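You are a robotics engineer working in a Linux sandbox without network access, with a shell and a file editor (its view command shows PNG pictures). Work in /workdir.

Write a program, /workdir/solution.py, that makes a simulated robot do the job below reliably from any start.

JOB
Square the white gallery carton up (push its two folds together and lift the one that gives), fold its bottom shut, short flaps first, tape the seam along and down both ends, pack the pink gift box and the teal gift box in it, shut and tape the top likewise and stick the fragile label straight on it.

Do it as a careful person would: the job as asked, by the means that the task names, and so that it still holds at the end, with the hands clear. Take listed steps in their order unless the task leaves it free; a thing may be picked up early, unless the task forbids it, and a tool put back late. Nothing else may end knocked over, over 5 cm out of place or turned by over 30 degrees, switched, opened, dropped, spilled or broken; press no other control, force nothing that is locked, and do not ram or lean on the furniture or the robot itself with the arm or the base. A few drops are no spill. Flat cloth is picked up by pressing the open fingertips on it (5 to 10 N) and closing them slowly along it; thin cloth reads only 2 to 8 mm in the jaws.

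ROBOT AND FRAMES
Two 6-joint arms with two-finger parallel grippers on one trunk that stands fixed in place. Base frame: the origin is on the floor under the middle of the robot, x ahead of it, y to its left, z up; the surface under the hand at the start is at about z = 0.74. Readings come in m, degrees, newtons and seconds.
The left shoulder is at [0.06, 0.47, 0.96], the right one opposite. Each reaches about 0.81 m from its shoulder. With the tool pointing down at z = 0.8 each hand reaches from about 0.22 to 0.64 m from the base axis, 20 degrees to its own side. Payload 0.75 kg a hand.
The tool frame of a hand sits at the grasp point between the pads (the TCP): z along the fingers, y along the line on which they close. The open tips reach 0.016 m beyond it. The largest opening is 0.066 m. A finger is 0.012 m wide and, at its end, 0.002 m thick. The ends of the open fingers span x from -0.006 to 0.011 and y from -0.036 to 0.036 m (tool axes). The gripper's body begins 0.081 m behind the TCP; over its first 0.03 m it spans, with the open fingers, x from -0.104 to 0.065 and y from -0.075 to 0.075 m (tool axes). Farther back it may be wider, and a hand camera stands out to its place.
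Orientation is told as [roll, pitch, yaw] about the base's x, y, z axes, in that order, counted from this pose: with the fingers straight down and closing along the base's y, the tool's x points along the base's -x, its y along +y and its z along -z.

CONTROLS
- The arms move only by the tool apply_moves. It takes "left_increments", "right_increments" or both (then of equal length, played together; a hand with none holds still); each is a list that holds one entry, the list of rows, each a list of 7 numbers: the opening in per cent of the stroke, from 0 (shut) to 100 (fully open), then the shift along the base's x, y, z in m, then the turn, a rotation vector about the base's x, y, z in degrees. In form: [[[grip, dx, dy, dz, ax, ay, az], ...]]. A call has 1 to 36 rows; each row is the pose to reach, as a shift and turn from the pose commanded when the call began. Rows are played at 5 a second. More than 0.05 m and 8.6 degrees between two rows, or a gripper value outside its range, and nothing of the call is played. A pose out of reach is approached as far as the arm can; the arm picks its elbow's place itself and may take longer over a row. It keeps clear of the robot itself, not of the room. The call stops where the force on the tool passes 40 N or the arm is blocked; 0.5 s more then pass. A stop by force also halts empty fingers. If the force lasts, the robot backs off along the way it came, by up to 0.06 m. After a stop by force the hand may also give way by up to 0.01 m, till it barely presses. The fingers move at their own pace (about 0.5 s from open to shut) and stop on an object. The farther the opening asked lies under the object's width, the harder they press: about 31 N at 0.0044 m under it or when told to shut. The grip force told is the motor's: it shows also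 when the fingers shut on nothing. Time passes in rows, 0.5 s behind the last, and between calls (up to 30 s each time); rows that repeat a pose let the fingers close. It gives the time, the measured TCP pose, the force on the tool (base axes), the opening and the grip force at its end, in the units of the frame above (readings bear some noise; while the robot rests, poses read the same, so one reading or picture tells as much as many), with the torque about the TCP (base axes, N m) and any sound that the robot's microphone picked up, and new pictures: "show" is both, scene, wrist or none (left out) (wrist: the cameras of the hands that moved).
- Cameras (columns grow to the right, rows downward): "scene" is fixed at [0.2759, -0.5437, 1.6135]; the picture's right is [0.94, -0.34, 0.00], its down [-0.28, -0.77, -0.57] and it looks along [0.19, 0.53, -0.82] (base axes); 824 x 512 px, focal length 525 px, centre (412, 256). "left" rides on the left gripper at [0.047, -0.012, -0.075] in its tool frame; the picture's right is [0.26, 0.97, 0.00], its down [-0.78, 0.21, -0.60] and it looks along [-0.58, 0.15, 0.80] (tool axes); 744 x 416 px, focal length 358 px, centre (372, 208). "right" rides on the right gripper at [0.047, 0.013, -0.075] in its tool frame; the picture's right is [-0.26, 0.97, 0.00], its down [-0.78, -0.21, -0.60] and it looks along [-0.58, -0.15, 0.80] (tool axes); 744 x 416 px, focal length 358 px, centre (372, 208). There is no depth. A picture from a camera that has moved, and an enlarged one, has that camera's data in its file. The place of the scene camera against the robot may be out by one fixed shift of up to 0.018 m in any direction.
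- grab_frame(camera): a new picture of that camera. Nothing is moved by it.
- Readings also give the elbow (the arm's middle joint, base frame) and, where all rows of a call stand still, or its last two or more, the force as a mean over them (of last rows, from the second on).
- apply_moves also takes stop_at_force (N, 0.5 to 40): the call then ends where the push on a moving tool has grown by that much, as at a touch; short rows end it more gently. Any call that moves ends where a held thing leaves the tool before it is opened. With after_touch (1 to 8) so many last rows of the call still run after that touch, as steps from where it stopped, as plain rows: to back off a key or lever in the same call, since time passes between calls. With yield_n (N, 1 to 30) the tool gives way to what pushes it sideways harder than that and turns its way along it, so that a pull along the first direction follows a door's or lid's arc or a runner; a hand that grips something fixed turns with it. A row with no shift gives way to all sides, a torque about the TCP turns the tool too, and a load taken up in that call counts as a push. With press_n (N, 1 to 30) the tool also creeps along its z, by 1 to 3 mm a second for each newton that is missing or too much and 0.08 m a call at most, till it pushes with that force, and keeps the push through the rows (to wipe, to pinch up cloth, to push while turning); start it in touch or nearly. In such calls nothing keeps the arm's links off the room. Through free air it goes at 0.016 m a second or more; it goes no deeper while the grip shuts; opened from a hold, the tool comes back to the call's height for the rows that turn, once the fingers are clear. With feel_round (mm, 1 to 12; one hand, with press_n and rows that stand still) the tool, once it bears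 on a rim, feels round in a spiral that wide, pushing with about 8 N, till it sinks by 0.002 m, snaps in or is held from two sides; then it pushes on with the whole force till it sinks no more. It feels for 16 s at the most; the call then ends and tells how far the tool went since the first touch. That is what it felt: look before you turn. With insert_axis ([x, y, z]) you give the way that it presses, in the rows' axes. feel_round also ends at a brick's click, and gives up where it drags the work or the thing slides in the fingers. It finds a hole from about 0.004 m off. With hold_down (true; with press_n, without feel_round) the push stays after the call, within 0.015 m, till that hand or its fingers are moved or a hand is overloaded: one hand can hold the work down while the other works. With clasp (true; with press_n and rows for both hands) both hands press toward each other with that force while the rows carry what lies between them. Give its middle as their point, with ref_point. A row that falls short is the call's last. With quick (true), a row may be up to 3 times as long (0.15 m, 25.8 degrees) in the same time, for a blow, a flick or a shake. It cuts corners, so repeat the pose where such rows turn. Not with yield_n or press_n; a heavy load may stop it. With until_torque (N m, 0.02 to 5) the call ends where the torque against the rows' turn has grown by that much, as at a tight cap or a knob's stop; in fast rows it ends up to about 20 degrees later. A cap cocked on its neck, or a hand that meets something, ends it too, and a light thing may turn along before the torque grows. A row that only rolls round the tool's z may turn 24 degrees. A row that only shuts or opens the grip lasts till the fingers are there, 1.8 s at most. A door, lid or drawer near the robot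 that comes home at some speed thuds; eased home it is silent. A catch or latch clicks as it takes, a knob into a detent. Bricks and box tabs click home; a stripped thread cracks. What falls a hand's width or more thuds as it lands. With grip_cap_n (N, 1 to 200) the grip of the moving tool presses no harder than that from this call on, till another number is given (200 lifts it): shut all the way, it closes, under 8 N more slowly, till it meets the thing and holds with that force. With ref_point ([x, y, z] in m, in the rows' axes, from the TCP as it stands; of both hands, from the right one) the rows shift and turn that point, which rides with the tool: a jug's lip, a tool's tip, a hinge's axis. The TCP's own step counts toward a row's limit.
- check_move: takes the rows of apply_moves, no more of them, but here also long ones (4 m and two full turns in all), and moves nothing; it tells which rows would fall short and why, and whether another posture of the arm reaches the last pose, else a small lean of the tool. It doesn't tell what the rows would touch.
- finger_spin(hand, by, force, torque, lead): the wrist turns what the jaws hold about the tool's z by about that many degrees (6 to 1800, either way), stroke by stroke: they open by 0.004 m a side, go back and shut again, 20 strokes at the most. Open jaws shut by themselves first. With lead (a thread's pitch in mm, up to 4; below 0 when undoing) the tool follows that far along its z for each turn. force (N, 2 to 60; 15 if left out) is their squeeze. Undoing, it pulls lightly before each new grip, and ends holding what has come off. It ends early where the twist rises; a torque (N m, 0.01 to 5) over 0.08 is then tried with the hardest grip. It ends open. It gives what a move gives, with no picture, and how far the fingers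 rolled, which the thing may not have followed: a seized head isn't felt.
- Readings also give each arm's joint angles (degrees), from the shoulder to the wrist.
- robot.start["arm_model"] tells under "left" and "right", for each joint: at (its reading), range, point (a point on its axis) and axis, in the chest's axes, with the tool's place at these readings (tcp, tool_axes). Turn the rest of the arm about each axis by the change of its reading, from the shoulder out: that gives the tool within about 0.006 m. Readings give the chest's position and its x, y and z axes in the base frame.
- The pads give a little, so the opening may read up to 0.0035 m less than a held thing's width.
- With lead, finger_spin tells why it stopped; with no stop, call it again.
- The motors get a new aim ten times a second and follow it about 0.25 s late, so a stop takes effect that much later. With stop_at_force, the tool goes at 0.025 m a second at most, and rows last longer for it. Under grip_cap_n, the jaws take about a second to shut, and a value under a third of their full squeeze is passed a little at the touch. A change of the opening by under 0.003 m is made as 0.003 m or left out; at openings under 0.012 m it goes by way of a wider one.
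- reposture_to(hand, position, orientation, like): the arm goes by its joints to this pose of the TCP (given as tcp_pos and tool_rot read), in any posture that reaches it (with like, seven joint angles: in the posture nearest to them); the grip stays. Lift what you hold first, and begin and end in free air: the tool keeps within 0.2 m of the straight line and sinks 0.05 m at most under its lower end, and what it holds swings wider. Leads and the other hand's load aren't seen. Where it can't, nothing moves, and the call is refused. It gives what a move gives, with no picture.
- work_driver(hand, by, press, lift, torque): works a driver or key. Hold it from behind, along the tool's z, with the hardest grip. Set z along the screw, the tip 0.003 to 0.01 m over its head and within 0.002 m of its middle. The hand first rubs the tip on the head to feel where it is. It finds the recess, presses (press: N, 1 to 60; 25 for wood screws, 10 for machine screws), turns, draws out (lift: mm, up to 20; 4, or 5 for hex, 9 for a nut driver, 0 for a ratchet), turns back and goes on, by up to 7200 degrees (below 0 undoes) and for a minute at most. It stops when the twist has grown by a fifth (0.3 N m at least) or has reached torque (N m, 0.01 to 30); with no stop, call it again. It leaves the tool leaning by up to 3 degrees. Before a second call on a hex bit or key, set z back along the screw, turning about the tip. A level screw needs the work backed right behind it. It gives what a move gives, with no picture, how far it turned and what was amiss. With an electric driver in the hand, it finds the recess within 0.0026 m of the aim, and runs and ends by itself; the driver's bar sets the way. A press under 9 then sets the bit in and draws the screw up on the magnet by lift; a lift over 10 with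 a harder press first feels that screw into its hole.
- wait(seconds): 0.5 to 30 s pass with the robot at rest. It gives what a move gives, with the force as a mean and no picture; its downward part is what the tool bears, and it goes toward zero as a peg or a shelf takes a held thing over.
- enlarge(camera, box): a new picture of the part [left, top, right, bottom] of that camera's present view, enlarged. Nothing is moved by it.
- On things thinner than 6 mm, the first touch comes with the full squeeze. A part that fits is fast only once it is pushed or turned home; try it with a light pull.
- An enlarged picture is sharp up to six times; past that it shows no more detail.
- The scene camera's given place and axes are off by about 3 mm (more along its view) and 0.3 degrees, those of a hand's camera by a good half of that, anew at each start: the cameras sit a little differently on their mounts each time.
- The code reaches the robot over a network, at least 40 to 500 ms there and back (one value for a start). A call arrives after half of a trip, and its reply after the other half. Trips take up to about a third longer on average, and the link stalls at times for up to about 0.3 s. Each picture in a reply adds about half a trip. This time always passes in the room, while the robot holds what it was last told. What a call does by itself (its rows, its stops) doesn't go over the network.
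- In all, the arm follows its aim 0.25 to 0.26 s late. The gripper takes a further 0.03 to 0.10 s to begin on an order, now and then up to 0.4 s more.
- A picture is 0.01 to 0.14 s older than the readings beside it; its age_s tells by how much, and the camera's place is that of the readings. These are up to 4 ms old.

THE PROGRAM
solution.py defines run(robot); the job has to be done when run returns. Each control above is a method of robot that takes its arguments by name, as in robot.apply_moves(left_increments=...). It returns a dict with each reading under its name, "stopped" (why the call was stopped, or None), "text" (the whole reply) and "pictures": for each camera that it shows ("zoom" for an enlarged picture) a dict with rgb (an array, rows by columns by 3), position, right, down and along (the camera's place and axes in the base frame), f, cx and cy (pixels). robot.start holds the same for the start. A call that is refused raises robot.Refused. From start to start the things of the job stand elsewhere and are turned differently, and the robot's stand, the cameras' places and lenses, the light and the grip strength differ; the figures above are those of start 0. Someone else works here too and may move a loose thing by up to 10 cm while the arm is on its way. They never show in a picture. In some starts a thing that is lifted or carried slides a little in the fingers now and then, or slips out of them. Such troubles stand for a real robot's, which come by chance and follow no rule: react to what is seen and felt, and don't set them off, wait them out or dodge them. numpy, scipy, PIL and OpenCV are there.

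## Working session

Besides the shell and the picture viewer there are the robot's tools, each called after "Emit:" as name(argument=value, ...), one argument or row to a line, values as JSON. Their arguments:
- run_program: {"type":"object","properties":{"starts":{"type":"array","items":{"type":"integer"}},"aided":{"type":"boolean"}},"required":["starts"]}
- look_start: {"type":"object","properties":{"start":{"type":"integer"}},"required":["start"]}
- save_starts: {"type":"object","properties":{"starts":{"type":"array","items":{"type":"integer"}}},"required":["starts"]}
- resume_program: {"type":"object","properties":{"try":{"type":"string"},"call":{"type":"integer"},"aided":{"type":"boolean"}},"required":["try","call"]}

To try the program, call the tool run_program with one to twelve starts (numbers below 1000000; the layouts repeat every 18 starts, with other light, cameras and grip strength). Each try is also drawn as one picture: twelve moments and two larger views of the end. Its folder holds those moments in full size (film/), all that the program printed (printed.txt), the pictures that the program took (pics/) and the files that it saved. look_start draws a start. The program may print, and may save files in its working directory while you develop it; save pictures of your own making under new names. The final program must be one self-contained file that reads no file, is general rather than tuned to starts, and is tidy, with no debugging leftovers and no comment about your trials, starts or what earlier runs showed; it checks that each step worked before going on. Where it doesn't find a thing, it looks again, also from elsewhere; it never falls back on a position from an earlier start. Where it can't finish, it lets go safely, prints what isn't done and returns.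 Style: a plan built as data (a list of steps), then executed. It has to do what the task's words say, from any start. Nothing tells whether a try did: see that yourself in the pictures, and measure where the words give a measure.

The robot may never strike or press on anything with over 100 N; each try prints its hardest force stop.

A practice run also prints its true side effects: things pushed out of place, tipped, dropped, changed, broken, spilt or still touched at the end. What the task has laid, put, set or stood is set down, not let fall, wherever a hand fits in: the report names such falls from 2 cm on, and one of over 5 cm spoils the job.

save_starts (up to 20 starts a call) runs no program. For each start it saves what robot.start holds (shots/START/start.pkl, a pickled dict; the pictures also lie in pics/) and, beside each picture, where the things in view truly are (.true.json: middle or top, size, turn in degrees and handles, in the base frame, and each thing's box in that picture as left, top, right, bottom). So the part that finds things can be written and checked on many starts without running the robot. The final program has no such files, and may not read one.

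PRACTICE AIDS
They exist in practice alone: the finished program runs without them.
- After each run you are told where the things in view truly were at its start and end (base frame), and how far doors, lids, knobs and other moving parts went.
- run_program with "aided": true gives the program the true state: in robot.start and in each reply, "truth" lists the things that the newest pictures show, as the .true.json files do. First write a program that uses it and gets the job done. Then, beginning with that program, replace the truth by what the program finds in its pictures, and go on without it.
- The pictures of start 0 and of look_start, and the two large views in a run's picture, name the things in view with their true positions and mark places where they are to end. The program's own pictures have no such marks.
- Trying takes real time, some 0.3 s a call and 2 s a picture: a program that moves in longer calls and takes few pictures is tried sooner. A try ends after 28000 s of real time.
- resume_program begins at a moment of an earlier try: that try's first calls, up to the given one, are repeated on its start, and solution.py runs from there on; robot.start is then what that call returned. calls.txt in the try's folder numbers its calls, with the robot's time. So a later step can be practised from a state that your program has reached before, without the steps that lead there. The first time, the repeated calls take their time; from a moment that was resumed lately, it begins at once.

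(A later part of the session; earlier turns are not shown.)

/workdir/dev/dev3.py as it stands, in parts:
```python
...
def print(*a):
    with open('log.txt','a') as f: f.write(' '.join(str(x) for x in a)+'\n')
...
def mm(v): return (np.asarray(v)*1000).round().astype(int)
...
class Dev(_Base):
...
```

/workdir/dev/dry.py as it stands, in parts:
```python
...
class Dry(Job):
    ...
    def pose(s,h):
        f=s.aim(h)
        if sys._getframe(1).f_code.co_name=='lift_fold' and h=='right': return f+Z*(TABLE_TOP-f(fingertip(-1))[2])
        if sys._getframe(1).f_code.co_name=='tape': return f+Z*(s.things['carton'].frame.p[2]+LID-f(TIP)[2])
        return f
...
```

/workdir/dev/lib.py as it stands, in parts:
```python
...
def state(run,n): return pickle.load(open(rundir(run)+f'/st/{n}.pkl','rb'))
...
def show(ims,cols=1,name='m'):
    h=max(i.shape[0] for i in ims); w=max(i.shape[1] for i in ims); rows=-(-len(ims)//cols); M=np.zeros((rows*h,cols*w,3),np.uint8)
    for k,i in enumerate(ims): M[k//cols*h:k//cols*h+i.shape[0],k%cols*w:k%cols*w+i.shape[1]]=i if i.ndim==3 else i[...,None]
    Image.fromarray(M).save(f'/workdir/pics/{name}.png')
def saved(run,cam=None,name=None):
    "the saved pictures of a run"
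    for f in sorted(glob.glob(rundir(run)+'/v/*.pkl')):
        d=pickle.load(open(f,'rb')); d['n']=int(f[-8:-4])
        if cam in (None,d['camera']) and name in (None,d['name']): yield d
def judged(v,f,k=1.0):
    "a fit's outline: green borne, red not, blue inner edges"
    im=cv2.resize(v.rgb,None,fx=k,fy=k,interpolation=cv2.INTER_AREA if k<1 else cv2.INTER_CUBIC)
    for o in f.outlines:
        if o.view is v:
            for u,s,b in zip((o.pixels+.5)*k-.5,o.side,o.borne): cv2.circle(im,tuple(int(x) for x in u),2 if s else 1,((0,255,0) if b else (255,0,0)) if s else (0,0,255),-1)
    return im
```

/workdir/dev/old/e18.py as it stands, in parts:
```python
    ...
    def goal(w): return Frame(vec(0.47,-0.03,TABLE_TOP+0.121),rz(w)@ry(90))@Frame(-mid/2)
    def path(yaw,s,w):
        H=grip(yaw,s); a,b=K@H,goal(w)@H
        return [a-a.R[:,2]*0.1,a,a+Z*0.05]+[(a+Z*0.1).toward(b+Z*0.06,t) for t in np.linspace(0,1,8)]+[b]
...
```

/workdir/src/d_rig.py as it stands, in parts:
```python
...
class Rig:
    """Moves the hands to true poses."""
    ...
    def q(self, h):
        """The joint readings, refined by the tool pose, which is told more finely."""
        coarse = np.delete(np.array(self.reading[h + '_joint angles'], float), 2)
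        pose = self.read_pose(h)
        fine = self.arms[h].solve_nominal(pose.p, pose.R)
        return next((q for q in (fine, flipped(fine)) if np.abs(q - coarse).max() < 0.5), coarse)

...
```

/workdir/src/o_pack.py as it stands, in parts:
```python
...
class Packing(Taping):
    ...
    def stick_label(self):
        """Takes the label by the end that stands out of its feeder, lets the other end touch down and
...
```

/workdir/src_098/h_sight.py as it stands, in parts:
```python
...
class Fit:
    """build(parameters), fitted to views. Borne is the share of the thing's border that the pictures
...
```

Emit:
run_program(
  starts=[0,1,2,3,4,13],
  aided=true,
)

```text
start 0: the program ran to its end; ended at 1471 s after 756 calls; force stops 0; side effects: none; picture: runs/102_start0/film.png
truly, at the start (base frame, m): white gallery carton middle [0.47, -0.123, 0.742], turned -90.0 degrees; pink gift box middle [0.365, 0.158, 0.757], turned -86.0 degrees; white gallery carton inside top [0.426, -0.123, 0.813], turned -90.0 degrees; teal gift box middle [0.498, 0.142, 0.757], turned -96.0 degrees; fragile label middle [0.591, 0.168, 0.815], turned -96.0 degrees; white gallery carton left bottom flap middle [0.388, -0.093, 0.748], turned to 0.0 degrees (shut 90.0, open 0.0); white gallery carton front bottom flap middle [0.384, -0.123, 0.742], turned to 0.0 degrees (shut 90.0, open 0.0); white gallery carton left wall middle [0.47, -0.093, 0.748], turned to 2.0 degrees (shut 90.0, open 0.0); white gallery carton back bottom flap middle [0.383, -0.263, 0.751], turned to 0.0 degrees (shut 90.0, open 0.0); white gallery carton back wall middle [0.47, -0.263, 0.751], turned to 178.0 degrees (shut 90.0, open 0.0); white gallery carton left top flap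 middle [0.553, -0.093, 0.748], turned to 0.0 degrees (shut 90.0, open 0.0); white gallery carton right wall middle [0.47, -0.293, 0.744], turned to 2.0 degrees (shut 90.0, open 0.0); white gallery carton front top flap middle [0.557, -0.124, 0.742], turned to 0.0 degrees (shut 90.0, open 0.0); white gallery carton back top flap middle [0.556, -0.264, 0.751], turned to 0.0 degrees (shut 90.0, open 0.0); label feeder middle [0.617, 0.165, 0.777], turned -96.0 degrees
truly, at the end (base frame, m): white gallery carton middle [0.467, -0.084, 0.793], turned -44.0 degrees; fragile label middle [0.441, -0.119, 0.845], turned -135.0 degrees; red tape gun middle [0.499, -0.539, 0.769], turned 9.0 degrees; white gallery carton back wall middle [0.37, -0.19, 0.792], turned to 92.3 degrees (shut 90.0, open 0.0); white gallery carton back top flap middle [0.395, -0.165, 0.843], turned to 90.2 degrees (shut 90.0, open 0.0); white gallery carton right top flap middle [0.465, -0.184, 0.839], turned to 90.2 degrees (shut 90.0, open 0.0); white gallery carton right wall middle [0.491, -0.208, 0.792], turned to 87.7 degrees (shut 90.0, open 0.0); white gallery carton front top flap middle [0.442, -0.109, 0.843], turned to 90.4 degrees (shut 90.0, open 0.0); label feeder middle [0.617, 0.165, 0.777], turned -96.0 degrees; white gallery carton left top flap middle [0.372, -0.09, 0.839], turned to 90.6 degrees (shut 90.0, open 0.0)
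truly, parts that move: white gallery carton left bottom flap turns from 90 (shut) to 0 (open) degrees: 0 at the start, -0.3 to 159.8 on the way, 89.8 at the end; white gallery carton front bottom flap turns from 90 (shut) to 0 (open) degrees: 0 at the start, -1.5 to 90.7 on the way, 89.9 at the end; white gallery carton left wall turns from 90 (shut) to 0 (open) degrees: 2 at the start, 2 to 135 on the way, 87.7 at the end; white gallery carton back bottom flap turns from 90 (shut) to 0 (open) degrees: 0 at the start, -0.7 to 90.4 on the way, 90.1 at the end; white gallery carton back wall turns from 90 (shut) to 0 (open) degrees: 178 at the start, 45 to 178 on the way, 92.3 at the end; white gallery carton left top flap turns from 90 (shut) to 0 (open) degrees: 0 at the start, 0 to 153.6 on the way, 90.6 at the end; white gallery carton right wall turns from 90 (shut) to 0 (open) degrees: 2 at the start, 2 to 135 on the way, 87.7 at the end; white gallery carton front top flap turns from 90 (shut) to 0 (open) degrees: 0 at the start, -1.4 to 90.4 on the way, 90.4 at the end

start 1: the program ran to its end; ended at 1418 s after 670 calls; force stops 0; side effects: pk label is still touched; picture: runs/102_start1/film.png
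truly, at the start (base frame, m): pink gift box middle [0.409, 0.09, 0.757], turned -75.0 degrees; white gallery carton inside top [0.475, -0.17, 0.813], turned -90.0 degrees; teal gift box middle [0.528, 0.114, 0.757], turned -74.0 degrees; fragile label middle [0.648, 0.107, 0.815], turned -89.0 degrees; white gallery carton front bottom flap middle [0.434, -0.17, 0.742], turned to 0.0 degrees (shut 90.0, open 0.0); white gallery carton left bottom flap middle [0.438, -0.14, 0.748], turned to 0.0 degrees (shut 90.0, open 0.0); white gallery carton back bottom flap middle [0.434, -0.31, 0.751], turned to 0.0 degrees (shut 90.0, open 0.0); white gallery carton right bottom flap middle [0.438, -0.34, 0.744], turned to -0.0 degrees (shut 90.0, open 0.0); white gallery carton left wall middle [0.52, -0.14, 0.748], turned to 2.0 degrees (shut 90.0, open 0.0); white gallery carton back wall middle [0.52, -0.31, 0.751], turned to 178.0 degrees (shut 90.0, open 0.0); white gallery carton right wall middle [0.52, -0.34, 0.744], turned to 2.0 degrees (shut 90.0, open 0.0); white gallery carton left top flap middle [0.602, -0.14, 0.748], turned to 0.0 degrees (shut 90.0, open 0.0); white gallery carton front top flap middle [0.606, -0.17, 0.742], turned to 0.0 degrees (shut 90.0, open 0.0); white gallery carton back top flap middle [0.606, -0.31, 0.751], turned to 0.0 degrees (shut 90.0, open 0.0); white gallery carton right top flap middle [0.602, -0.34, 0.744], turned to -0.0 degrees (shut 90.0, open 0.0)
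truly, at the end (base frame, m): white gallery carton middle [0.48, -0.095, 0.792], turned -45.0 degrees; fragile label middle [0.491, -0.036, 0.982], turned -158.0 degrees; white gallery carton front top flap middle [0.455, -0.12, 0.843], turned to 90.5 degrees (shut 90.0, open 0.0); white gallery carton left top flap middle [0.385, -0.1, 0.836], turned to 95.3 degrees (shut 90.0, open 0.0); white gallery carton back top flap middle [0.408, -0.175, 0.843], turned to 90.3 degrees (shut 90.0, open 0.0); white gallery carton left wall middle [0.359, -0.076, 0.792], turned to 87.5 degrees (shut 90.0, open 0.0); white gallery carton right top flap middle [0.477, -0.196, 0.838], turned to 91.5 degrees (shut 90.0, open 0.0); white gallery carton back wall middle [0.383, -0.201, 0.792], turned to 92.5 degrees (shut 90.0, open 0.0); white gallery carton right wall middle [0.503, -0.22, 0.792], turned to 87.5 degrees (shut 90.0, open 0.0); white gallery carton back bottom flap middle [0.408, -0.175, 0.742], turned to 90.0 degrees (shut 90.0, open 0.0); label feeder middle [0.674, 0.107, 0.777], turned -89.0 degrees; red tape gun middle [0.538, -0.604, 0.769], turned -7.0 degrees
truly, parts that move: white gallery carton front bottom flap turns from 90 (shut) to 0 (open) degrees: 0 at the start, -1.4 to 90.6 on the way, 90 at the end; white gallery carton left bottom flap turns from 90 (shut) to 0 (open) degrees: 0 at the start, 0 to 157.5 on the way, 89.7 at the end; white gallery carton back bottom flap turns from 90 (shut) to 0 (open) degrees: 0 at the start, -1.5 to 90.5 on the way, 90 at the end; white gallery carton right bottom flap turns from 90 (shut) to 0 (open) degrees: -0 at the start, -0 to 157.1 on the way, 89.7 at the end; white gallery carton left wall turns from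 90 (shut) to 0 (open) degrees: 2 at the start, 2 to 135 on the way, 87.5 at the end; white gallery carton back wall turns from 90 (shut) to 0 (open) degrees: 178 at the start, 45 to 178 on the way, 92.5 at the end; white gallery carton right wall turns from 90 (shut) to 0 (open) degrees: 2 at the start, 2 to 135 on the way, 87.5 at the end; white gallery carton left top flap turns from 90 (shut) to 0 (open) degrees: 0 at the start, 0 to 158.2 on the way, 95.3 at the end

start 2: the program ran to its end; ended at 693 s after 339 calls; force stops 1, the hardest at 40 N; side effects: pk gun is still touched; picture: runs/102_start2/film.png
truly, at the start (base frame, m): white gallery carton middle [0.52, -0.12, 0.742], turned -90.0 degrees; pink gift box middle [0.408, 0.117, 0.757], turned -95.0 degrees; white gallery carton inside top [0.475, -0.12, 0.813], turned -90.0 degrees; teal gift box middle [0.548, 0.159, 0.757], turned -75.0 degrees; fragile label middle [0.647, 0.14, 0.815], turned -91.0 degrees; white gallery carton left bottom flap middle [0.438, -0.09, 0.748], turned to 0.0 degrees (shut 90.0, open 0.0); white gallery carton front bottom flap middle [0.434, -0.12, 0.742], turned to 0.0 degrees (shut 90.0, open 0.0); white gallery carton back bottom flap middle [0.434, -0.26, 0.751], turned to 0.0 degrees (shut 90.0, open 0.0); white gallery carton left wall middle [0.52, -0.09, 0.748], turned to 2.0 degrees (shut 90.0, open 0.0); white gallery carton back wall middle [0.52, -0.26, 0.751], turned to 178.0 degrees (shut 90.0, open 0.0); white gallery carton left top flap middle [0.602, -0.09, 0.748], turned to 0.0 degrees (shut 90.0, open 0.0); white gallery carton front top flap middle [0.606, -0.12, 0.742], turned to 0.0 degrees (shut 90.0, open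 0.0); white gallery carton back top flap middle [0.606, -0.26, 0.751], turned to 0.0 degrees (shut 90.0, open 0.0)
truly, at the end (base frame, m): white gallery carton middle [0.476, -0.101, 0.861], turned 133.0 degrees; pink gift box middle [0.409, 0.119, 0.757], turned -95.0 degrees; teal gift box middle [0.548, 0.159, 0.757], turned -75.0 degrees; fragile label middle [0.647, 0.14, 0.815], turned -91.0 degrees; red tape gun middle [0.255, -0.453, 1.05], turned -175.0 degrees; white gallery carton back bottom flap middle [0.388, -0.175, 0.933], turned to 53.2 degrees (shut 90.0, open 0.0); white gallery carton back wall middle [0.367, -0.195, 0.861], turned to 92.8 degrees (shut 90.0, open 0.0); white gallery carton left bottom flap middle [0.468, -0.195, 0.905], turned to 94.8 degrees (shut 90.0, open 0.0); white gallery carton left wall middle [0.491, -0.222, 0.861], turned to 87.2 degrees (shut 90.0, open 0.0); white gallery carton front bottom flap middle [0.455, -0.121, 0.933], turned to 53.3 degrees (shut 90.0, open 0.0); white gallery carton right bottom flap middle [0.375, -0.101, 0.908], turned to 91.0 degrees (shut 90.0, open 0.0); white gallery carton back top flap middle [0.367, -0.194, 0.775], turned to 1.2 degrees (shut 90.0, open 0.0); white gallery carton right wall middle [0.352, -0.074, 0.861], turned to 87.2 degrees (shut 90.0, open 0.0); white gallery carton left top flap middle [0.491, -0.222, 0.779], turned to -0.0 degrees (shut 90.0, open 0.0)
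truly, parts that move: white gallery carton left bottom flap turns from 90 (shut) to 0 (open) degrees: 0 at the start, 0 to 157.9 on the way, 94.8 at the end; white gallery carton front bottom flap turns from 90 (shut) to 0 (open) degrees: 0 at the start, -1.4 to 90.5 on the way, 53.3 at the end; white gallery carton back bottom flap turns from 90 (shut) to 0 (open) degrees: 0 at the start, -1.5 to 90.4 on the way, 53.2 at the end; white gallery carton left wall turns from 90 (shut) to 0 (open) degrees: 2 at the start, 2 to 135 on the way, 87.2 at the end; white gallery carton back wall turns from 90 (shut) to 0 (open) degrees: 178 at the start, 45 to 178 on the way, 92.8 at the end; white gallery carton left top flap turns from 90 (shut) to 0 (open) degrees: 0 at the start, 0 to 0 on the way, -0 at the end; white gallery carton front top flap turns from 90 (shut) to 0 (open) degrees: 0 at the start, -0.8 to 1.6 on the way, 0.4 at the end; white gallery carton back top flap turns from 90 (shut) to 0 (open) degrees: 0 at the start, -0.6 to 4.1 on the way, 1.2 at the end

start 3: the program ran to its end; ended at 572 s after 258 calls; force stops 2, the hardest at 40 N; side effects: pk gun is still touched; picture: runs/102_start3/film.png
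truly, at the start (base frame, m): white gallery carton middle [0.42, -0.02, 0.742], turned -90.0 degrees; pink gift box middle [0.307, 0.255, 0.757], turned -101.0 degrees; white gallery carton inside top [0.375, -0.02, 0.813], turned -90.0 degrees; teal gift box middle [0.438, 0.261, 0.757], turned -112.0 degrees; fragile label middle [0.54, 0.263, 0.815], turned -86.0 degrees; white gallery carton left bottom flap middle [0.338, 0.01, 0.748], turned to 0.0 degrees (shut 90.0, open 0.0); white gallery carton front bottom flap middle [0.334, -0.02, 0.742], turned to 0.0 degrees (shut 90.0, open 0.0); white gallery carton left wall middle [0.42, 0.01, 0.748], turned to 2.0 degrees (shut 90.0, open 0.0); white gallery carton back bottom flap middle [0.334, -0.16, 0.751], turned to 0.0 degrees (shut 90.0, open 0.0); white gallery carton back wall middle [0.42, -0.16, 0.751], turned to 178.0 degrees (shut 90.0, open 0.0); white gallery carton left top flap middle [0.502, 0.01, 0.748], turned to 0.0 degrees (shut 90.0, open 0.0); white gallery carton front top flap middle [0.506, -0.02, 0.742], turned to 0.0 degrees (shut 90.0, open 0.0); white gallery carton right bottom flap middle [0.338, -0.19, 0.744], turned to -0.0 degrees (shut 90.0, open 0.0); white gallery carton right wall middle [0.42, -0.19, 0.744], turned to 2.0 degrees (shut 90.0, open 0.0); white gallery carton back top flap middle [0.506, -0.16, 0.751], turned to 0.0 degrees (shut 90.0, open 0.0); white gallery carton right top flap middle [0.502, -0.19, 0.744], turned to -0.0 degrees (shut 90.0, open 0.0)
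truly, at the end (base frame, m): white gallery carton middle [0.381, -0.067, 0.861], turned 92.0 degrees; pink gift box middle [0.307, 0.255, 0.757], turned -101.0 degrees; white gallery carton inside top [0.31, -0.07, 0.906], turned 92.0 degrees; teal gift box middle [0.438, 0.261, 0.757], turned -112.0 degrees; fragile label middle [0.54, 0.263, 0.815], turned -86.0 degrees; red tape gun middle [0.161, -0.296, 1.074], turned -100.0 degrees; white gallery carton back bottom flap middle [0.265, -0.066, 0.935], turned to 50.5 degrees (shut 90.0, open 0.0); white gallery carton left bottom flap middle [0.314, -0.133, 0.905], turned to 95.6 degrees (shut 90.0, open 0.0); white gallery carton left wall middle [0.314, -0.169, 0.861], turned to 87.3 degrees (shut 90.0, open 0.0); white gallery carton back wall middle [0.238, -0.067, 0.861], turned to 92.7 degrees (shut 90.0, open 0.0); white gallery carton front bottom flap middle [0.353, -0.068, 0.934], turned to 52.4 degrees (shut 90.0, open 0.0); label feeder middle [0.566, 0.265, 0.777], turned -86.0 degrees; white gallery carton right bottom flap middle [0.305, -0.001, 0.906], turned to 93.8 degrees (shut 90.0, open 0.0); white gallery carton left top flap middle [0.314, -0.169, 0.779], turned to 0.0 degrees (shut 90.0, open 0.0); white gallery carton back top flap middle [0.238, -0.067, 0.775], turned to 0.9 degrees (shut 90.0, open 0.0); white gallery carton right wall middle [0.305, 0.035, 0.861], turned to 87.3 degrees (shut 90.0, open 0.0)
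truly, parts that move: white gallery carton left bottom flap turns from 90 (shut) to 0 (open) degrees: 0 at the start, 0 to 158.5 on the way, 95.6 at the end; white gallery carton front bottom flap turns from 90 (shut) to 0 (open) degrees: 0 at the start, -1.5 to 90.5 on the way, 52.4 at the end; white gallery carton left wall turns from 90 (shut) to 0 (open) degrees: 2 at the start, 2 to 135 on the way, 87.3 at the end; white gallery carton back bottom flap turns from 90 (shut) to 0 (open) degrees: 0 at the start, -0.7 to 90.4 on the way, 50.5 at the end; white gallery carton back wall turns from 90 (shut) to 0 (open) degrees: 178 at the start, 45 to 178 on the way, 92.7 at the end; white gallery carton left top flap turns from 90 (shut) to 0 (open) degrees: 0 at the start, 0 to 0 on the way, 0 at the end; white gallery carton front top flap turns from 90 (shut) to 0 (open) degrees: 0 at the start, -2.4 to 1.5 on the way, 0.3 at the end; white gallery carton right bottom flap turns from 90 (shut) to 0 (open) degrees: -0 at the start, -0 to 155.5 on the way, 93.8 at the end

start 4: the program ran to its end; ended at 1005 s after 470 calls; force stops 0; side effects: none; picture: runs/102_start4/film.png
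truly, at the start (base frame, m): white gallery carton middle [0.419, -0.072, 0.742], turned -90.0 degrees; pink gift box middle [0.304, 0.213, 0.757], turned -76.0 degrees; white gallery carton inside top [0.375, -0.072, 0.813], turned -90.0 degrees; teal gift box middle [0.417, 0.17, 0.757], turned -101.0 degrees; fragile label middle [0.531, 0.221, 0.815], turned -100.0 degrees; white gallery carton left bottom flap middle [0.337, -0.042, 0.748], turned to 0.0 degrees (shut 90.0, open 0.0); white gallery carton front bottom flap middle [0.333, -0.072, 0.742], turned to 0.0 degrees (shut 90.0, open 0.0); white gallery carton left wall middle [0.419, -0.042, 0.748], turned to 2.0 degrees (shut 90.0, open 0.0); white gallery carton back bottom flap middle [0.333, -0.212, 0.751], turned to 0.0 degrees (shut 90.0, open 0.0); white gallery carton right bottom flap middle [0.336, -0.242, 0.744], turned to -0.0 degrees (shut 90.0, open 0.0); white gallery carton back wall middle [0.419, -0.212, 0.751], turned to 178.0 degrees (shut 90.0, open 0.0); label feeder middle [0.556, 0.216, 0.777], turned -100.0 degrees; white gallery carton left top flap middle [0.502, -0.042, 0.748], turned to 0.0 degrees (shut 90.0, open 0.0); white gallery carton right wall middle [0.419, -0.242, 0.744], turned to 2.0 degrees (shut 90.0, open 0.0); white gallery carton front top flap middle [0.506, -0.072, 0.742], turned to 0.0 degrees (shut 90.0, open 0.0); white gallery carton back top flap middle [0.505, -0.212, 0.751], turned to 0.0 degrees (shut 90.0, open 0.0)
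truly, at the end (base frame, m): white gallery carton middle [0.388, 0.019, 0.861], turned 119.0 degrees; pink gift box middle [0.304, 0.213, 0.757], turned -76.0 degrees; white gallery carton inside top [0.326, -0.016, 0.906], turned 119.0 degrees; teal gift box middle [0.417, 0.17, 0.757], turned -101.0 degrees; fragile label middle [0.531, 0.221, 0.815], turned -100.0 degrees; red tape gun middle [0.458, -0.537, 0.769], turned -9.0 degrees; white gallery carton right wall middle [0.275, 0.075, 0.861], turned to 88.0 degrees (shut 90.0, open 0.0); label feeder middle [0.556, 0.216, 0.777], turned -100.0 degrees; white gallery carton right bottom flap middle [0.291, 0.044, 0.908], turned to 91.1 degrees (shut 90.0, open 0.0); white gallery carton front bottom flap middle [0.357, 0.002, 0.912], turned to 90.4 degrees (shut 90.0, open 0.0)
truly, parts that move: white gallery carton left bottom flap turns from 90 (shut) to 0 (open) degrees: 0 at the start, 0 to 154.3 on the way, 92.6 at the end; white gallery carton front bottom flap turns from 90 (shut) to 0 (open) degrees: 0 at the start, -1.5 to 90.5 on the way, 90.4 at the end; white gallery carton left wall turns from 90 (shut) to 0 (open) degrees: 2 at the start, 2 to 135 on the way, 88 at the end; white gallery carton back bottom flap turns from 90 (shut) to 0 (open) degrees: 0 at the start, -0.7 to 90.5 on the way, 90.4 at the end; white gallery carton right bottom flap turns from 90 (shut) to 0 (open) degrees: -0 at the start, -0 to 157.3 on the way, 91.1 at the end; white gallery carton back wall turns from 90 (shut) to 0 (open) degrees: 178 at the start, 45 to 178 on the way, 92 at the end; white gallery carton left top flap turns from 90 (shut) to 0 (open) degrees: 0 at the start, 0 to 0 on the way, 0 at the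 end; white gallery carton right wall turns from 90 (shut) to 0 (open) degrees: 2 at the start, 2 to 135 on the way, 88 at the end

start 13: the program ran to its end; ended at 1386 s after 714 calls; force stops 2, the hardest at 44 N; side effects: pk label is still touched; pk label does not stay where it was left; picture: runs/102_start13/film.png
truly, at the start (base frame, m): white gallery carton middle [0.42, -0.17, 0.742], turned -90.0 degrees; pink gift box middle [0.321, 0.111, 0.757], turned -72.0 degrees; white gallery carton inside top [0.375, -0.17, 0.813], turned -90.0 degrees; teal gift box middle [0.42, 0.093, 0.757], turned -92.0 degrees; fragile label middle [0.524, 0.097, 0.815], turned -70.0 degrees; white gallery carton left bottom flap middle [0.338, -0.14, 0.748], turned to 0.0 degrees (shut 90.0, open 0.0); white gallery carton front bottom flap middle [0.334, -0.17, 0.742], turned to 0.0 degrees (shut 90.0, open 0.0); white gallery carton left wall middle [0.42, -0.14, 0.748], turned to 2.0 degrees (shut 90.0, open 0.0); white gallery carton back bottom flap middle [0.334, -0.31, 0.751], turned to 0.0 degrees (shut 90.0, open 0.0); white gallery carton back wall middle [0.42, -0.31, 0.751], turned to 178.0 degrees (shut 90.0, open 0.0); white gallery carton left top flap middle [0.502, -0.14, 0.748], turned to 0.0 degrees (shut 90.0, open 0.0); white gallery carton right bottom flap middle [0.338, -0.34, 0.744], turned to -0.0 degrees (shut 90.0, open 0.0); white gallery carton front top flap middle [0.506, -0.17, 0.742], turned to 0.0 degrees (shut 90.0, open 0.0); label feeder middle [0.549, 0.106, 0.777], turned -70.0 degrees; white gallery carton right wall middle [0.42, -0.34, 0.744], turned to 2.0 degrees (shut 90.0, open 0.0); white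 gallery carton back top flap middle [0.506, -0.31, 0.751], turned to 0.0 degrees (shut 90.0, open 0.0)
truly, at the end (base frame, m): white gallery carton middle [0.475, -0.102, 0.792], turned -44.0 degrees; fragile label middle [0.341, -0.212, 0.967], turned 148.0 degrees; white gallery carton back top flap middle [0.404, -0.184, 0.843], turned to 90.3 degrees (shut 90.0, open 0.0); white gallery carton left top flap middle [0.381, -0.108, 0.833], turned to 99.4 degrees (shut 90.0, open 0.0); white gallery carton front top flap middle [0.45, -0.128, 0.843], turned to 90.6 degrees (shut 90.0, open 0.0); white gallery carton back wall middle [0.379, -0.209, 0.792], turned to 92.6 degrees (shut 90.0, open 0.0); white gallery carton left wall middle [0.354, -0.085, 0.792], turned to 87.4 degrees (shut 90.0, open 0.0); white gallery carton right top flap middle [0.474, -0.203, 0.838], turned to 92.3 degrees (shut 90.0, open 0.0); red tape gun middle [0.419, -0.567, 0.769], turned -8.0 degrees; white gallery carton right wall middle [0.5, -0.227, 0.792], turned to 87.4 degrees (shut 90.0, open 0.0); label feeder middle [0.549, 0.106, 0.777], turned -70.0 degrees
truly, parts that move: white gallery carton left bottom flap turns from 90 (shut) to 0 (open) degrees: 0 at the start, 0 to 159 on the way, 89.7 at the end; white gallery carton front bottom flap turns from 90 (shut) to 0 (open) degrees: 0 at the start, -1.5 to 90.5 on the way, 90 at the end; white gallery carton left wall turns from 90 (shut) to 0 (open) degrees: 2 at the start, 2 to 135 on the way, 87.4 at the end; white gallery carton back bottom flap turns from 90 (shut) to 0 (open) degrees: 0 at the start, -2.9 to 90.4 on the way, 90 at the end; white gallery carton back wall turns from 90 (shut) to 0 (open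) degrees: 178 at the start, 45 to 178 on the way, 92.6 at the end; white gallery carton left top flap turns from 90 (shut) to 0 (open) degrees: 0 at the start, 0 to 164.2 on the way, 99.4 at the end; white gallery carton right bottom flap turns from 90 (shut) to 0 (open) degrees: -0 at the start, -0 to 156.1 on the way, 89.7 at the end; white gallery carton front top flap turns from 90 (shut) to 0 (open) degrees: 0 at the start, -2.3 to 90.6 on the way, 90.6 at the end
```

```bash
cd /workdir; dev/sum 102 102 12
```

```text
#### 102_start0 0@1,58 1@58,68 2@68,91,120,140 3@140,155 4@156,172,194 5@198,221 6@222,302,367 7@377,407,424 8@425,444,460,481,505 9@511,531,552 10@558,573 11@574,598 12@602,628 13@629,707 14@717 15@721,754
  STOP 187 stopped in row 32 (left hand): the held thing left the tool; the commanded pose is now the measured one
tape left ############.#####
tape the bottom: the left hand has no posture for waiting
   at 358 ['tape_seam:2026', 'make_way:2051', 'approach:2431', 'approach:790', 'choose:770']
  see 449 pink g 2v b0.88 s0.25 T[467 -71 757] yaw-55.0 tilt0 d[-56  22   0] dyaw-0.6
pack the pink gift box: the pink gift box is not properly in the right hand
   at 458 ['put_in:2160', 'take_gift:2119', 'take:1428']
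  STOP 591 stopped in row 32 (left hand): the held thing left the tool; the commanded pose is now the measured one
finished 1470.5
#### 102_start1 0@1,50 1@50,59 2@59,72,94,127,147 3@148,165 4@166,182,205 5@209,230 6@231,311 7@321,351,369 8@370,392,417 9@423,443,467 10@473,489 11@490,509 12@513,543 13@544,627 14@637 15@641,662,665
  STOP 198 stopped in row 32 (right hand): the held thing left the tool; the commanded pose is now the measured one
stick the label on: reposture_to was refused: it found no way there; nothing moved
   at 661 ['approach:2431', 'approach:791', 'travel:782', 'sweep:525', 'repose:433', 'call:2397', 'call:382']
stick the label on: reposture_to was refused: it found no way there; nothing moved
   at 664 ['approach:2431', 'approach:791', 'travel:782', 'sweep:525', 'repose:433', 'call:2397', 'call:382']
stick the label on: reposture_to was refused: it found no way there; nothing moved
   at 667 ['approach:2431', 'approach:791', 'travel:782', 'sweep:525', 'repose:433', 'call:2397', 'call:382']
halted
#### 102_start13 0@1,64 1@64,75 2@75,97,123,147,178,198 3@199,217 4@218,233,254 5@258,279 6@280,360 7@370,398,416 8@417,438,473 9@479,499,524 10@530,547 11@548,568 12@572,599 13@600,682 14@692 15@696
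  STOP 115 stopped in row 5 (right hand): the force on the tool passed its limit at 44 N (the readings are from after the
square the carton up: the move was stopped: stopped in row 5 (right hand): the force on the tool passed its limit at 44 N (the readings are from after
   at 115 ['lift_fold:1572', 'move:505', 'play:478']
  STOP 139 stopped in row 5 (right hand): the force on the tool passed its limit at 42 N (the readings are from after the
square the carton up: the move was stopped: stopped in row 5 (right hand): the force on the tool passed its limit at 42 N (the readings are from after
   at 139 ['lift_fold:1572', 'move:505', 'play:478']
  STOP 248 stopped in row 1 (left hand): the held thing left the tool; the commanded pose is now the measured one
   unsure 440 1v b1.00 s0.48
   ... 2 more
   unsure 502 1v b1.00 s0.46
stick the label on: reposture_to was refused: it found no way there; nothing moved
   at 713 ['approach:2431', 'approach:791', 'travel:782', 'sweep:525', 'repose:433', 'call:2397', 'call:382']
halted
#### 102_start2 0@1,67 1@67,76 2@76,99,131,150 3@150,167 4@167,183,203 5@206,228 6@228,275,318
  STOP 196 stopped in row 32 (left hand): the held thing left the tool; the commanded pose is now the measured one
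tape the bottom: the gun was not seen in the hand
   at 267 ['tape_seam:2021', 'hover:1995', 'see_gun:2419', 'see_gun:1906']
   unsure 276 1v b0.64 s0.10
   unsure 282 1v b0.65 s0.12
   unsure 283 1v b0.65 s0.11
   unsure 288 1v b0.66 s0.11
tape the bottom: the gun was not seen in the hand
   ... 2 more
   unsure 319 1v b0.69 s0.11
tape the bottom: the carton was not found
   at 339 ['is_taped:1930', 'see:1364', 'search:2429', 'search:1383']
halted
#### 102_start3 0@1,53 1@53,62 2@62,81,107,125 3@126,142 4@143,159,180 5@184,207 6@208,253
  STOP 248 stopped in row 4 (right hand): the force on the tool passed its limit at 40 N (the readings are from after the
tape the bottom: the move was stopped: stopped in row 4 (right hand): the force on the tool passed its limit at 40 N (the readings are from after the 
   at 248 ['tape_far_wall:2013', 'roll:2423', 'roll:1989', 'go:1405', 'move:505', 'play:478']
  STOP 253 stopped in row 3 (right hand): the force on the tool passed its limit at 40 N (the readings are from after the
TROUBLE KeyError('gun') ['experiment:2490', 'achieve:2291', 'tape:1960', 'take_gun:1887', 'close_in:1412', 'approach:2431', 'approach:790', 'choose:766', 'taking_the_gun:1884']
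#### 102_start4 0@1,69 1@69,79 2@79,102,129,149 3@150,166 4@167,182,204 5@208,231 6@232,308,389,449,467
  STOP 197 stopped in row 32 (right hand): the held thing left the tool; the commanded pose is now the measured one
tape the bottom: the gun has caught on the carton
   at 440 ['tape_seam:2025', 'along:2019', 'roll:2423', 'roll:1991']
tape the bottom: the left hand has no posture for holding the flaps
   at 462 ['close_in:1412', 'approach:2431', 'approach:790', 'choose:770']
FAILED
```

```bash
cd /workdir; cat > dev/t.py <<'E'
exec(open('/workdir/dev/lib.py').read())
import sys
g=Dev.__new__(Dev); g.__dict__.update(state('102_start1',int(sorted((os.path.basename(f)[:-4] for f in glob.glob('runs/102_start1/st/*.pkl')),key=int)[-2]))); g.dry=True
print(g.n,g.goal['left'].round(),g.q('left').round(), g.held.keys())
def sweep(h,corners,opening=None):
    print('route',[c.round() for c in corners]); Rig.sweep(g,h,corners,opening); raise SystemExit
g.sweep=sweep
g.play=lambda t,*a,**k: print('play',[ (r.round()) for r in list(t.values())[0][0][-1:]])
g.repose=lambda h,q: print('repose',q.round(),mm(g.arms[h].pose(q).p))
g.stick_label()
E
python3 dev/t.py
```

```text
665 [ 10. -15. 125.   0.  70.  -0.] [ 10. -15. 125.  -0.  70.   0.] dict_keys(['left'])
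route [array([ 61.,  37.,  76., 104., -15.,  -6.])]
play [array([44., 20., 92., 70., 13., -4.])]
repose [ 57.  33.  79.  97. -10.  -5.] [443 -84 985]
play [array([ 61.,  37.,  76., 104., -15.,  -6.])]
```

```bash
cd /workdir; for s in 0 1 2 3 4 13; do echo $s $(grep reposture runs/102_start$s/calls.txt | cut -d' ' -f1 | tr '\n' ' '); done; dev/log 102_start0 500 170 | sed -n '/== 15/,$p'; dev/log 102_start0 500 170 | sed -n '/== 8 .*@444/,/== 8 .*@481/p'
```

```text
0 1 2 10 15 33 42 51 56 75 90 191 193 595 597 610 626
1 1 2 29 38 78 93 99 125 202 204 519 523 539 542
2 1 2 10 15 46 55 83 98 103 129 200 202 320 323
3 1 2 30 39 211 226 250 252 254
4 1 2 10 19 44 53 58 63 86 101 201 203
13 1 2 9 14 33 42 51 56 81 96 102 117 119 122 128 141 143 146 152 176 251 253 580 597 651 675
== 15 stick the label on @721 t1397.0
  see 722 carton 1v b1.00 s0.10 T[ 429 -152  792] psi134 up1.00 sk2 [91,90,90,90] [90,90,90,90] | d[-2 -2  2] r[ 1 -1  0] sk1 [8,0,-3,0] [6,0,8,0]
   724 l taking_the_label [90]
  see 726 feeder 2v b0.94 s0.12 T[591 168 815] yaw-96.0 tilt0 d[-2 -2  0] dyaw0.2
   737 l laying_the_label [np.float64(90.0)]
  see 739 carton 2v b1.00 s0.11 T[ 429 -152  792] psi134 up1.00 sk2 [91,90,90,90] [90,90,90,90] | d[-1 -1  2] r[1 0 0] sk1 [8,0,-3,-1] [6,0,8,0]
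   748 l dabbing_the_label [0, 65, 90]
== 15 stick the label on @754 t1470.5
  see 755 carton 1v b1.00 s0.10 T[ 418 -137  792] psi136 up1.00 sk2 [91,90,90,90] [90,90,90,90] | d[-1 -2  2] r[ 1 -1  0] sk1 [8,0,-2,-1] [6,0,8,0]
  see 756 label 1v b1.00 s0.31 T[ 441 -119  845] yaw-135.0 tilt0 d[-4 -1  4] dyaw0.2
finished 1470.5
end call 756 real 1735 cpu 62
== 8 pack the pink gift box @444 t881.7
  see 445 carton 1v b1.00 s0.07 T[ 440 -274  793] psi115 up1.00 sk2 [13,0,0,1] [95,90,92,90] | d[-2  0  1] r[0 0 0] sk0 [1,1,0,0] [0,0,6,-1]
  see 446 pink g 1v b1.00 s0.17 T[410 -48 757] yaw-55.0 tilt0 d[-1 -1  0] dyaw-0.6
   447 r packing_a_box [180]
  see 449 pink g 2v b0.88 s0.25 T[467 -71 757] yaw-55.0 tilt0 d[-56  22   0] dyaw-0.6
pack the pink gift box: the pink gift box is not properly in the right hand
   at 458 ['put_in:2160', 'take_gift:2119', 'take:1428']
== 8 pack the pink gift box @460 t907.9
  see 462 carton 1v b0.99 s0.07 T[ 440 -274  793] psi115 up1.00 sk2 [13,0,0,1] [95,90,92,90] | d[-2  0  1] r[0 0 0] sk0 [1,1,0,0] [0,0,6,-1]
  see 463 pink g 1v b1.00 s0.26 T[490 -79 757] yaw-55.0 tilt0 d[-1 -2  0] dyaw-0.9
   464 l relaying_a_box [0, 30, -0.04]
  see 466 pink g 2v b1.00 s0.18 T[490 -79 757] yaw-55.0 tilt0 d[-1 -1  0] dyaw0.1
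== 8 pack the pink gift box @481 t934.7
```

View /workdir/runs/102_start0/film.png

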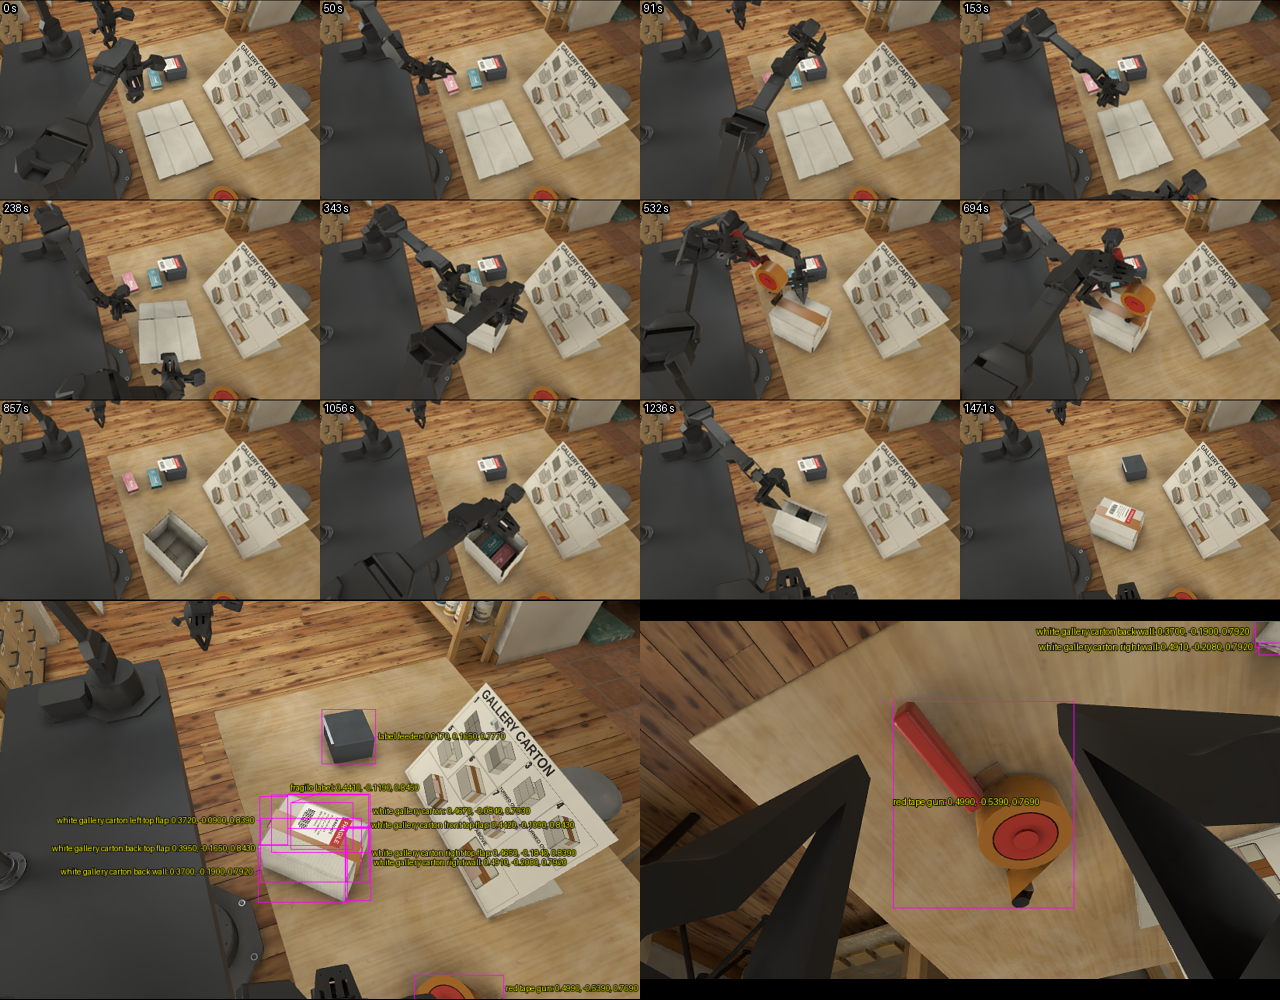

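```bash
cd /workdir; for s in 2 3 4 0; do dev/log 102_start$s 500 175 | sed -n '/== 6/,/== 7/p' | head -34 | grep -v "^   [0-9]* [lr] [tsw]" | cut -c1-175; echo; done
```

```text
== 6 tape the bottom @228 t466.3
  see 232 gun 2v b0.75 s0.09 T[ 558 -536  769] yaw1.0 tilt0 d[-6  0  0] dyaw0.1
   242 l holding_the_flaps [0, 45]
  see 244 carton 2v b0.79 s0.08 T[ 428 -149  861] psi136 up1.00 sk-3 [90,46,95,44] [0,2,0,0] | d[-3  1  0] r[0 0 0] sk0 [-2,1,0,0] [0,-1,0,1]
  see 251 carton 2v b0.72 s0.07 T[ 428 -148  861] psi136 up1.00 sk-3 [90,90,95,90] [0,2,0,0] | d[-3  1  1] r[ 0  1 -1] sk0 [-3,0,0,-1] [0,-1,0,1]
  gun 254 [-49 -18  -6] [-0.9  0.8 -0.3] [-8  0 -1]
  TEXT 259 ['heard: rip']
  TEXT 260 ['heard: rip']
  TEXT 261 ['heard: rip']
tape the bottom: the gun was not seen in the hand
   at 267 ['tape_seam:2021', 'hover:1995', 'see_gun:2419', 'see_gun:1906']
  TEXT 270 ['heard: snap']
   271 r laying_the_gun [0, 19]
== 6 tape the bottom @275 t574.9
   unsure 276 1v b0.64 s0.10
  see 276 carton 1v b0.64 s0.10 T[ 421 -148  861] psi133 up1.00 sk-3 [90,53,95,53] [0,2,0,0] | d[4 1 1] r[0 1 2] sk0 [-2,37,0,37] [0,-1,0,0]
  see 280 carton 1v b0.76 s0.15 T[ 421 -148  861] psi133 up1.00 sk-3 [90,53,95,53] [0,2,0,0] | d[-3  3  1] r[-1  0  0] sk0 [-2,37,0,37] [1,0,0,0]
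tape scene ..................
   unsure 282 1v b0.65 s0.12
  see 282 carton 1v b0.65 s0.12 T[ 421 -148  861] psi133 up1.00 sk-3 [90,53,95,53] [0,2,0,0] | d[-3  3  1] r[-1  0  0] sk0 [-2,37,0,37] [1,0,0,0]
   unsure 283 1v b0.65 s0.11
  see 283 carton 1v b0.65 s0.11 T[ 421 -148  861] psi133 up1.00 sk-3 [90,53,95,53] [0,2,0,0] | d[-3  3  1] r[-1  0  0] sk0 [-2,37,0,37] [1,0,0,0]
  see 287 carton 1v b0.79 s0.15 T[ 421 -148  861] psi133 up1.00 sk-3 [90,53,95,53] [0,2,0,0] | d[-3  2  0] r[0 0 0] sk0 [-2,37,0,37] [1,0,0,0]
   unsure 288 1v b0.66 s0.11
  see 288 carton 1v b0.66 s0.11 T[ 421 -148  861] psi133 up1.00 sk-3 [90,53,95,53] [0,2,0,0] | d[-3  2  0] r[0 0 0] sk0 [-2,37,0,37] [1,0,0,0]
  fold 288 T[ 421 -148  861] psi133 up1.00 sk-3 [90,53,95,53] [0,2,0,0] | d[-3  1  1] r[0 0 0] sk1 [0,2,2,1] [1,0,0,1]
  see 291 gun 2v b0.76 s0.09 T[ 563 -540  769] yaw0.0 tilt0 d[-6  0  0] dyaw-0.3
   302 l holding_the_flaps [0, 45]
  see 304 carton 2v b0.82 s0.10 T[ 421 -148  861] psi133 up1.00 sk-3 [90,53,95,53] [0,2,0,0] | d[-3  0  0] r[0 0 0] sk1 [-2,2,1,-1] [0,0,0,1]
  see 312 carton 2v b0.70 s0.08 T[ 421 -148  861] psi133 up1.00 sk-3 [91,90,95,90] [0,1,0,0] | d[-3  1  0] r[0 0 0] sk0 [-4,0,1,-1] [0,0,0,1]

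== 6 tape the bottom @208 t474.9
  see 213 gun 1v b0.88 s0.15 T[ 463 -438  769] yaw0.0 tilt0 d[-6 -4  0] dyaw-1.0
   228 l holding_the_flaps [0, 45]
  see 231 carton 2v b0.97 s0.07 T[ 423 -143  861] psi134 up1.00 sk-2 [94,44,96,43] [0,2,0,-1] | d[ 0 -4  0] r[ 0  0 -1] sk1 [3,0,11,1] [1,0,1,1]
  see 236 carton 2v b0.95 s0.08 T[ 424 -142  861] psi134 up1.00 sk-2 [94,90,96,90] [0,1,0,0] | d[-2 -6  0] r[ 0  0 -1] sk1 [3,-1,11,0] [1,1,1,0]
  gun 239 [-46 -17   2] [-0.5 -1.6 -0.1] [-3 -5 -3]
  TEXT 244 ['heard: rip']
  TEXT 245 ['heard: rip, rip']
  STOP 248 stopped in row 4 (right hand): the force on the tool passed its limit at 40 N (the readings are from after the
tape the bottom: the move was stopped: stopped in row 4 (right hand): the force on the tool passed its limit at 40 N (the readings are from after the stop); the commanded pose
   at 248 ['tape_far_wall:2013', 'roll:2423', 'roll:1989', 'go:1405', 'move:505', 'play:478']
  TEXT 253 ['heard: snap']
  STOP 253 stopped in row 3 (right hand): the force on the tool passed its limit at 40 N (the readings are from after the
== 6 tape the bottom @253 t562.5
  see 256 carton 1v b0.79 s0.12 T[309 -67 861] psi93 up1.00 sk-3 [94,50,96,52] [0,1,0,0] | d[ 1 -3  1] r[-1  0  0] sk0 [3,39,12,38] [1,2,1,0]
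tape scene ............###...
  see 258 carton 1v b0.78 s0.08 T[309 -67 861] psi93 up1.00 sk-3 [94,50,96,52] [0,1,0,0] | d[ 1 -4  1] r[1 0 0] sk-0 [3,39,12,38] [1,2,0,0]
  fold 258 T[309 -67 861] psi93 up1.00 sk-3 [94,50,96,52] [0,1,0,0] | d[ 1 -3  1] r[1 0 0] sk-0 [2,1,10,1] [1,2,0,0]
TROUBLE KeyError('gun') ['experiment:2490', 'achieve:2291', 'tape:1960', 'take_gun:1887', 'close_in:1412', 'approach:2431', 'approach:790', 'choose:766', 'taking_the_gun:1884'
end call 258 real 595 cpu 39

== 6 tape the bottom @232 t470.5
  see 235 gun 1v b0.89 s0.19 T[ 459 -471  769] yaw-8.0 tilt0 d[-3  1  0] dyaw0.1
   246 l holding_the_flaps [0, 45]
  see 249 carton 2v b0.97 s0.07 T[ 425 -146  861] psi130 up1.00 sk-2 [91,46,93,44] [0,1,0,-1] | d[-3  0  0] r[0 0 0] sk0 [4,0,0,1] [1,0,1,2]
  see 254 carton 2v b0.94 s0.08 T[ 425 -146  861] psi130 up1.00 sk-2 [91,90,93,90] [0,0,0,0] | d[-3  0  0] r[0 0 0] sk0 [4,-1,0,0] [1,1,1,1]
  gun 257 [-47 -16  -1] [0.8 0.9 1.2] [-4  2 -2]
  TEXT 262 ['heard: rip']
  TEXT 263 ['heard: rip']
  TEXT 264 ['heard: rip']
  gun 270 [-46 -15  -6] [ 0.2 -0.4  2. ] [-4  0 -3]
  TEXT 275 ['heard: rip']
  TEXT 277 ['heard: rip']
  TEXT 283 ['heard: snap']
== near wall @287 t588.0
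  gun 291 [-46 -15  -5] [-1.   2.2  2.2] [-2 -1 -1]
  TEXT 295 ['heard: rip']
  TEXT 296 ['heard: rip']
  TEXT 297 ['heard: rip']
  TEXT 300 ['heard: snap']
   304 r laying_the_gun [7, 19]
== 6 tape the bottom @308 t647.7
  see 309 carton 1v b0.99 s0.09 T[ 425 -145  861] psi130 up1.00 sk-2 [91,90,93,90] [0,0,0,0] | d[-3  0  1] r[0 0 0] sk1 [3,-1,0,0] [1,1,1,0]
tape scene #.................
  see 311 carton 1v b0.99 s0.09 T[ 425 -145  861] psi130 up1.00 sk-2 [91,90,93,90] [0,0,0,0] | d[-3  0  0] r[0 0 0] sk1 [3,-1,0,0] [1,1,1,0]
  fold 311 T[ 425 -145  861] psi130 up1.00 sk-2 [91,90,93,90] [0,0,0,0] | d[-3  0  0] r[0 0 0] sk1 [3,-1,0,0] [1,1,1,0]
  see 313 gun 1v b0.89 s0.14 T[ 456 -537  769] yaw-6.0 tilt0 d[-3 -1  0] dyaw0.1
   324 l holding_the_flaps [0, 45]
  see 327 carton 2v b0.96 s0.07 T[ 425 -146  861] psi130 up1.00 sk-2 [91,90,93,90] [0,0,0,0] | d[-3  0  0] r[0 0 0] sk1 [3,-1,0,0] [1,1,1,0]
  see 333 carton 2v b0.94 s0.08 T[ 425 -146  861] psi130 up1.00 sk-2 [91,90,93,90] [0,1,0,-1] | d[-3  0  0] r[0 0 0] sk1 [3,-1,0,0] [1,0,1,1]

== 6 tape the bottom @222 t420.6
  see 225 gun 1v b0.90 s0.15 T[ 504 -534  769] yaw9.0 tilt0 d[-3 -1  0] dyaw-0.5
   236 l holding_the_flaps [0, 45]
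  see 238 carton 2v b0.98 s0.06 T[ 427 -152  861] psi131 up1.00 sk-2 [93,46,97,43] [0,2,0,-1] | d[-1 -1  1] r[0 0 0] sk0 [5,1,-1,1] [1,1,1,0]
  see 246 carton 2v b0.95 s0.07 T[ 428 -151  861] psi131 up1.00 sk-2 [93,90,97,90] [0,1,0,0] | d[-2 -2  0] r[0 0 0] sk0 [5,-1,-1,0] [1,1,1,-1]
  gun 249 [-51 -18  -6] [-0.4  3.1 -0.6] [-5 -1 -3]
  TEXT 254 ['heard: rip']
  TEXT 255 ['heard: rip']
  TEXT 256 ['heard: rip']
  gun 262 [-49 -17  -8] [-0.2  1.   0.5] [-2 -1 -3]
  TEXT 268 ['heard: rip']
  TEXT 269 ['heard: rip, rip']
  TEXT 270 ['heard: rip']
  TEXT 274 ['heard: rip']
  TEXT 275 ['heard: rip']
  TEXT 276 ['heard: rip']
== near wall @279 t531.7
  gun 283 [-50 -16 -10] [-0.8  2.5  0.1] [ 0 -4  0]
  TEXT 289 ['heard: rip']
  TEXT 290 ['heard: rip']
  TEXT 291 ['heard: rip']
  TEXT 294 ['heard: snap']
   298 r laying_the_gun [0, 44]
== 6 tape the bottom @302 t593.8
  see 303 carton 1v b1.00 s0.08 T[ 428 -151  861] psi131 up1.00 sk-2 [93,90,98,91] [0,1,0,0] | d[-2 -2  0] r[0 0 0] sk1 [5,0,-3,0] [1,1,1,-1]
tape scene #########.........
tape right ############.##...
tape left ############.#####
  see 314 gun 1v b1.00 s0.14 T[ 504 -547  769] yaw7.0 tilt0 d[-6 -2  0] dyaw-0.5
   325 l holding_the_flaps [0, 45]
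```

```bash
cd /workdir; python3 - <<'E'
exec(open('/workdir/dev/lib.py').read())
ims=[]
for d in saved('102_start2'):
    if d['n'] in (243,244,266,267,276):
        v=d['view']; print(d['n'],d['camera'],d['name'],v.cast.round(2))
        if d['name']=='carton':
            C=d['things']['carton']; f=Fit(C.varied,C.spread,[v]); ims.append(judged(v,f,0.9)); print(round(f.borne,2))
        else: ims.append(cv2.resize(v.rgb,None,fx=.9,fy=.9))
for d in saved('102_start4','scene'):
    if d['n']==310: ims.append(cv2.resize(d['view'].rgb,None,fx=.9,fy=.9))
show(ims,2)
E
```

```text
243 scene carton [0.   0.12 0.03]
0.74
244 left carton [0.   0.09 0.02]
0.85
266 scene gun [0.   0.12 0.03]
267 left gun [0.   0.09 0.02]
276 scene carton [0.   0.12 0.03]
0.65
```

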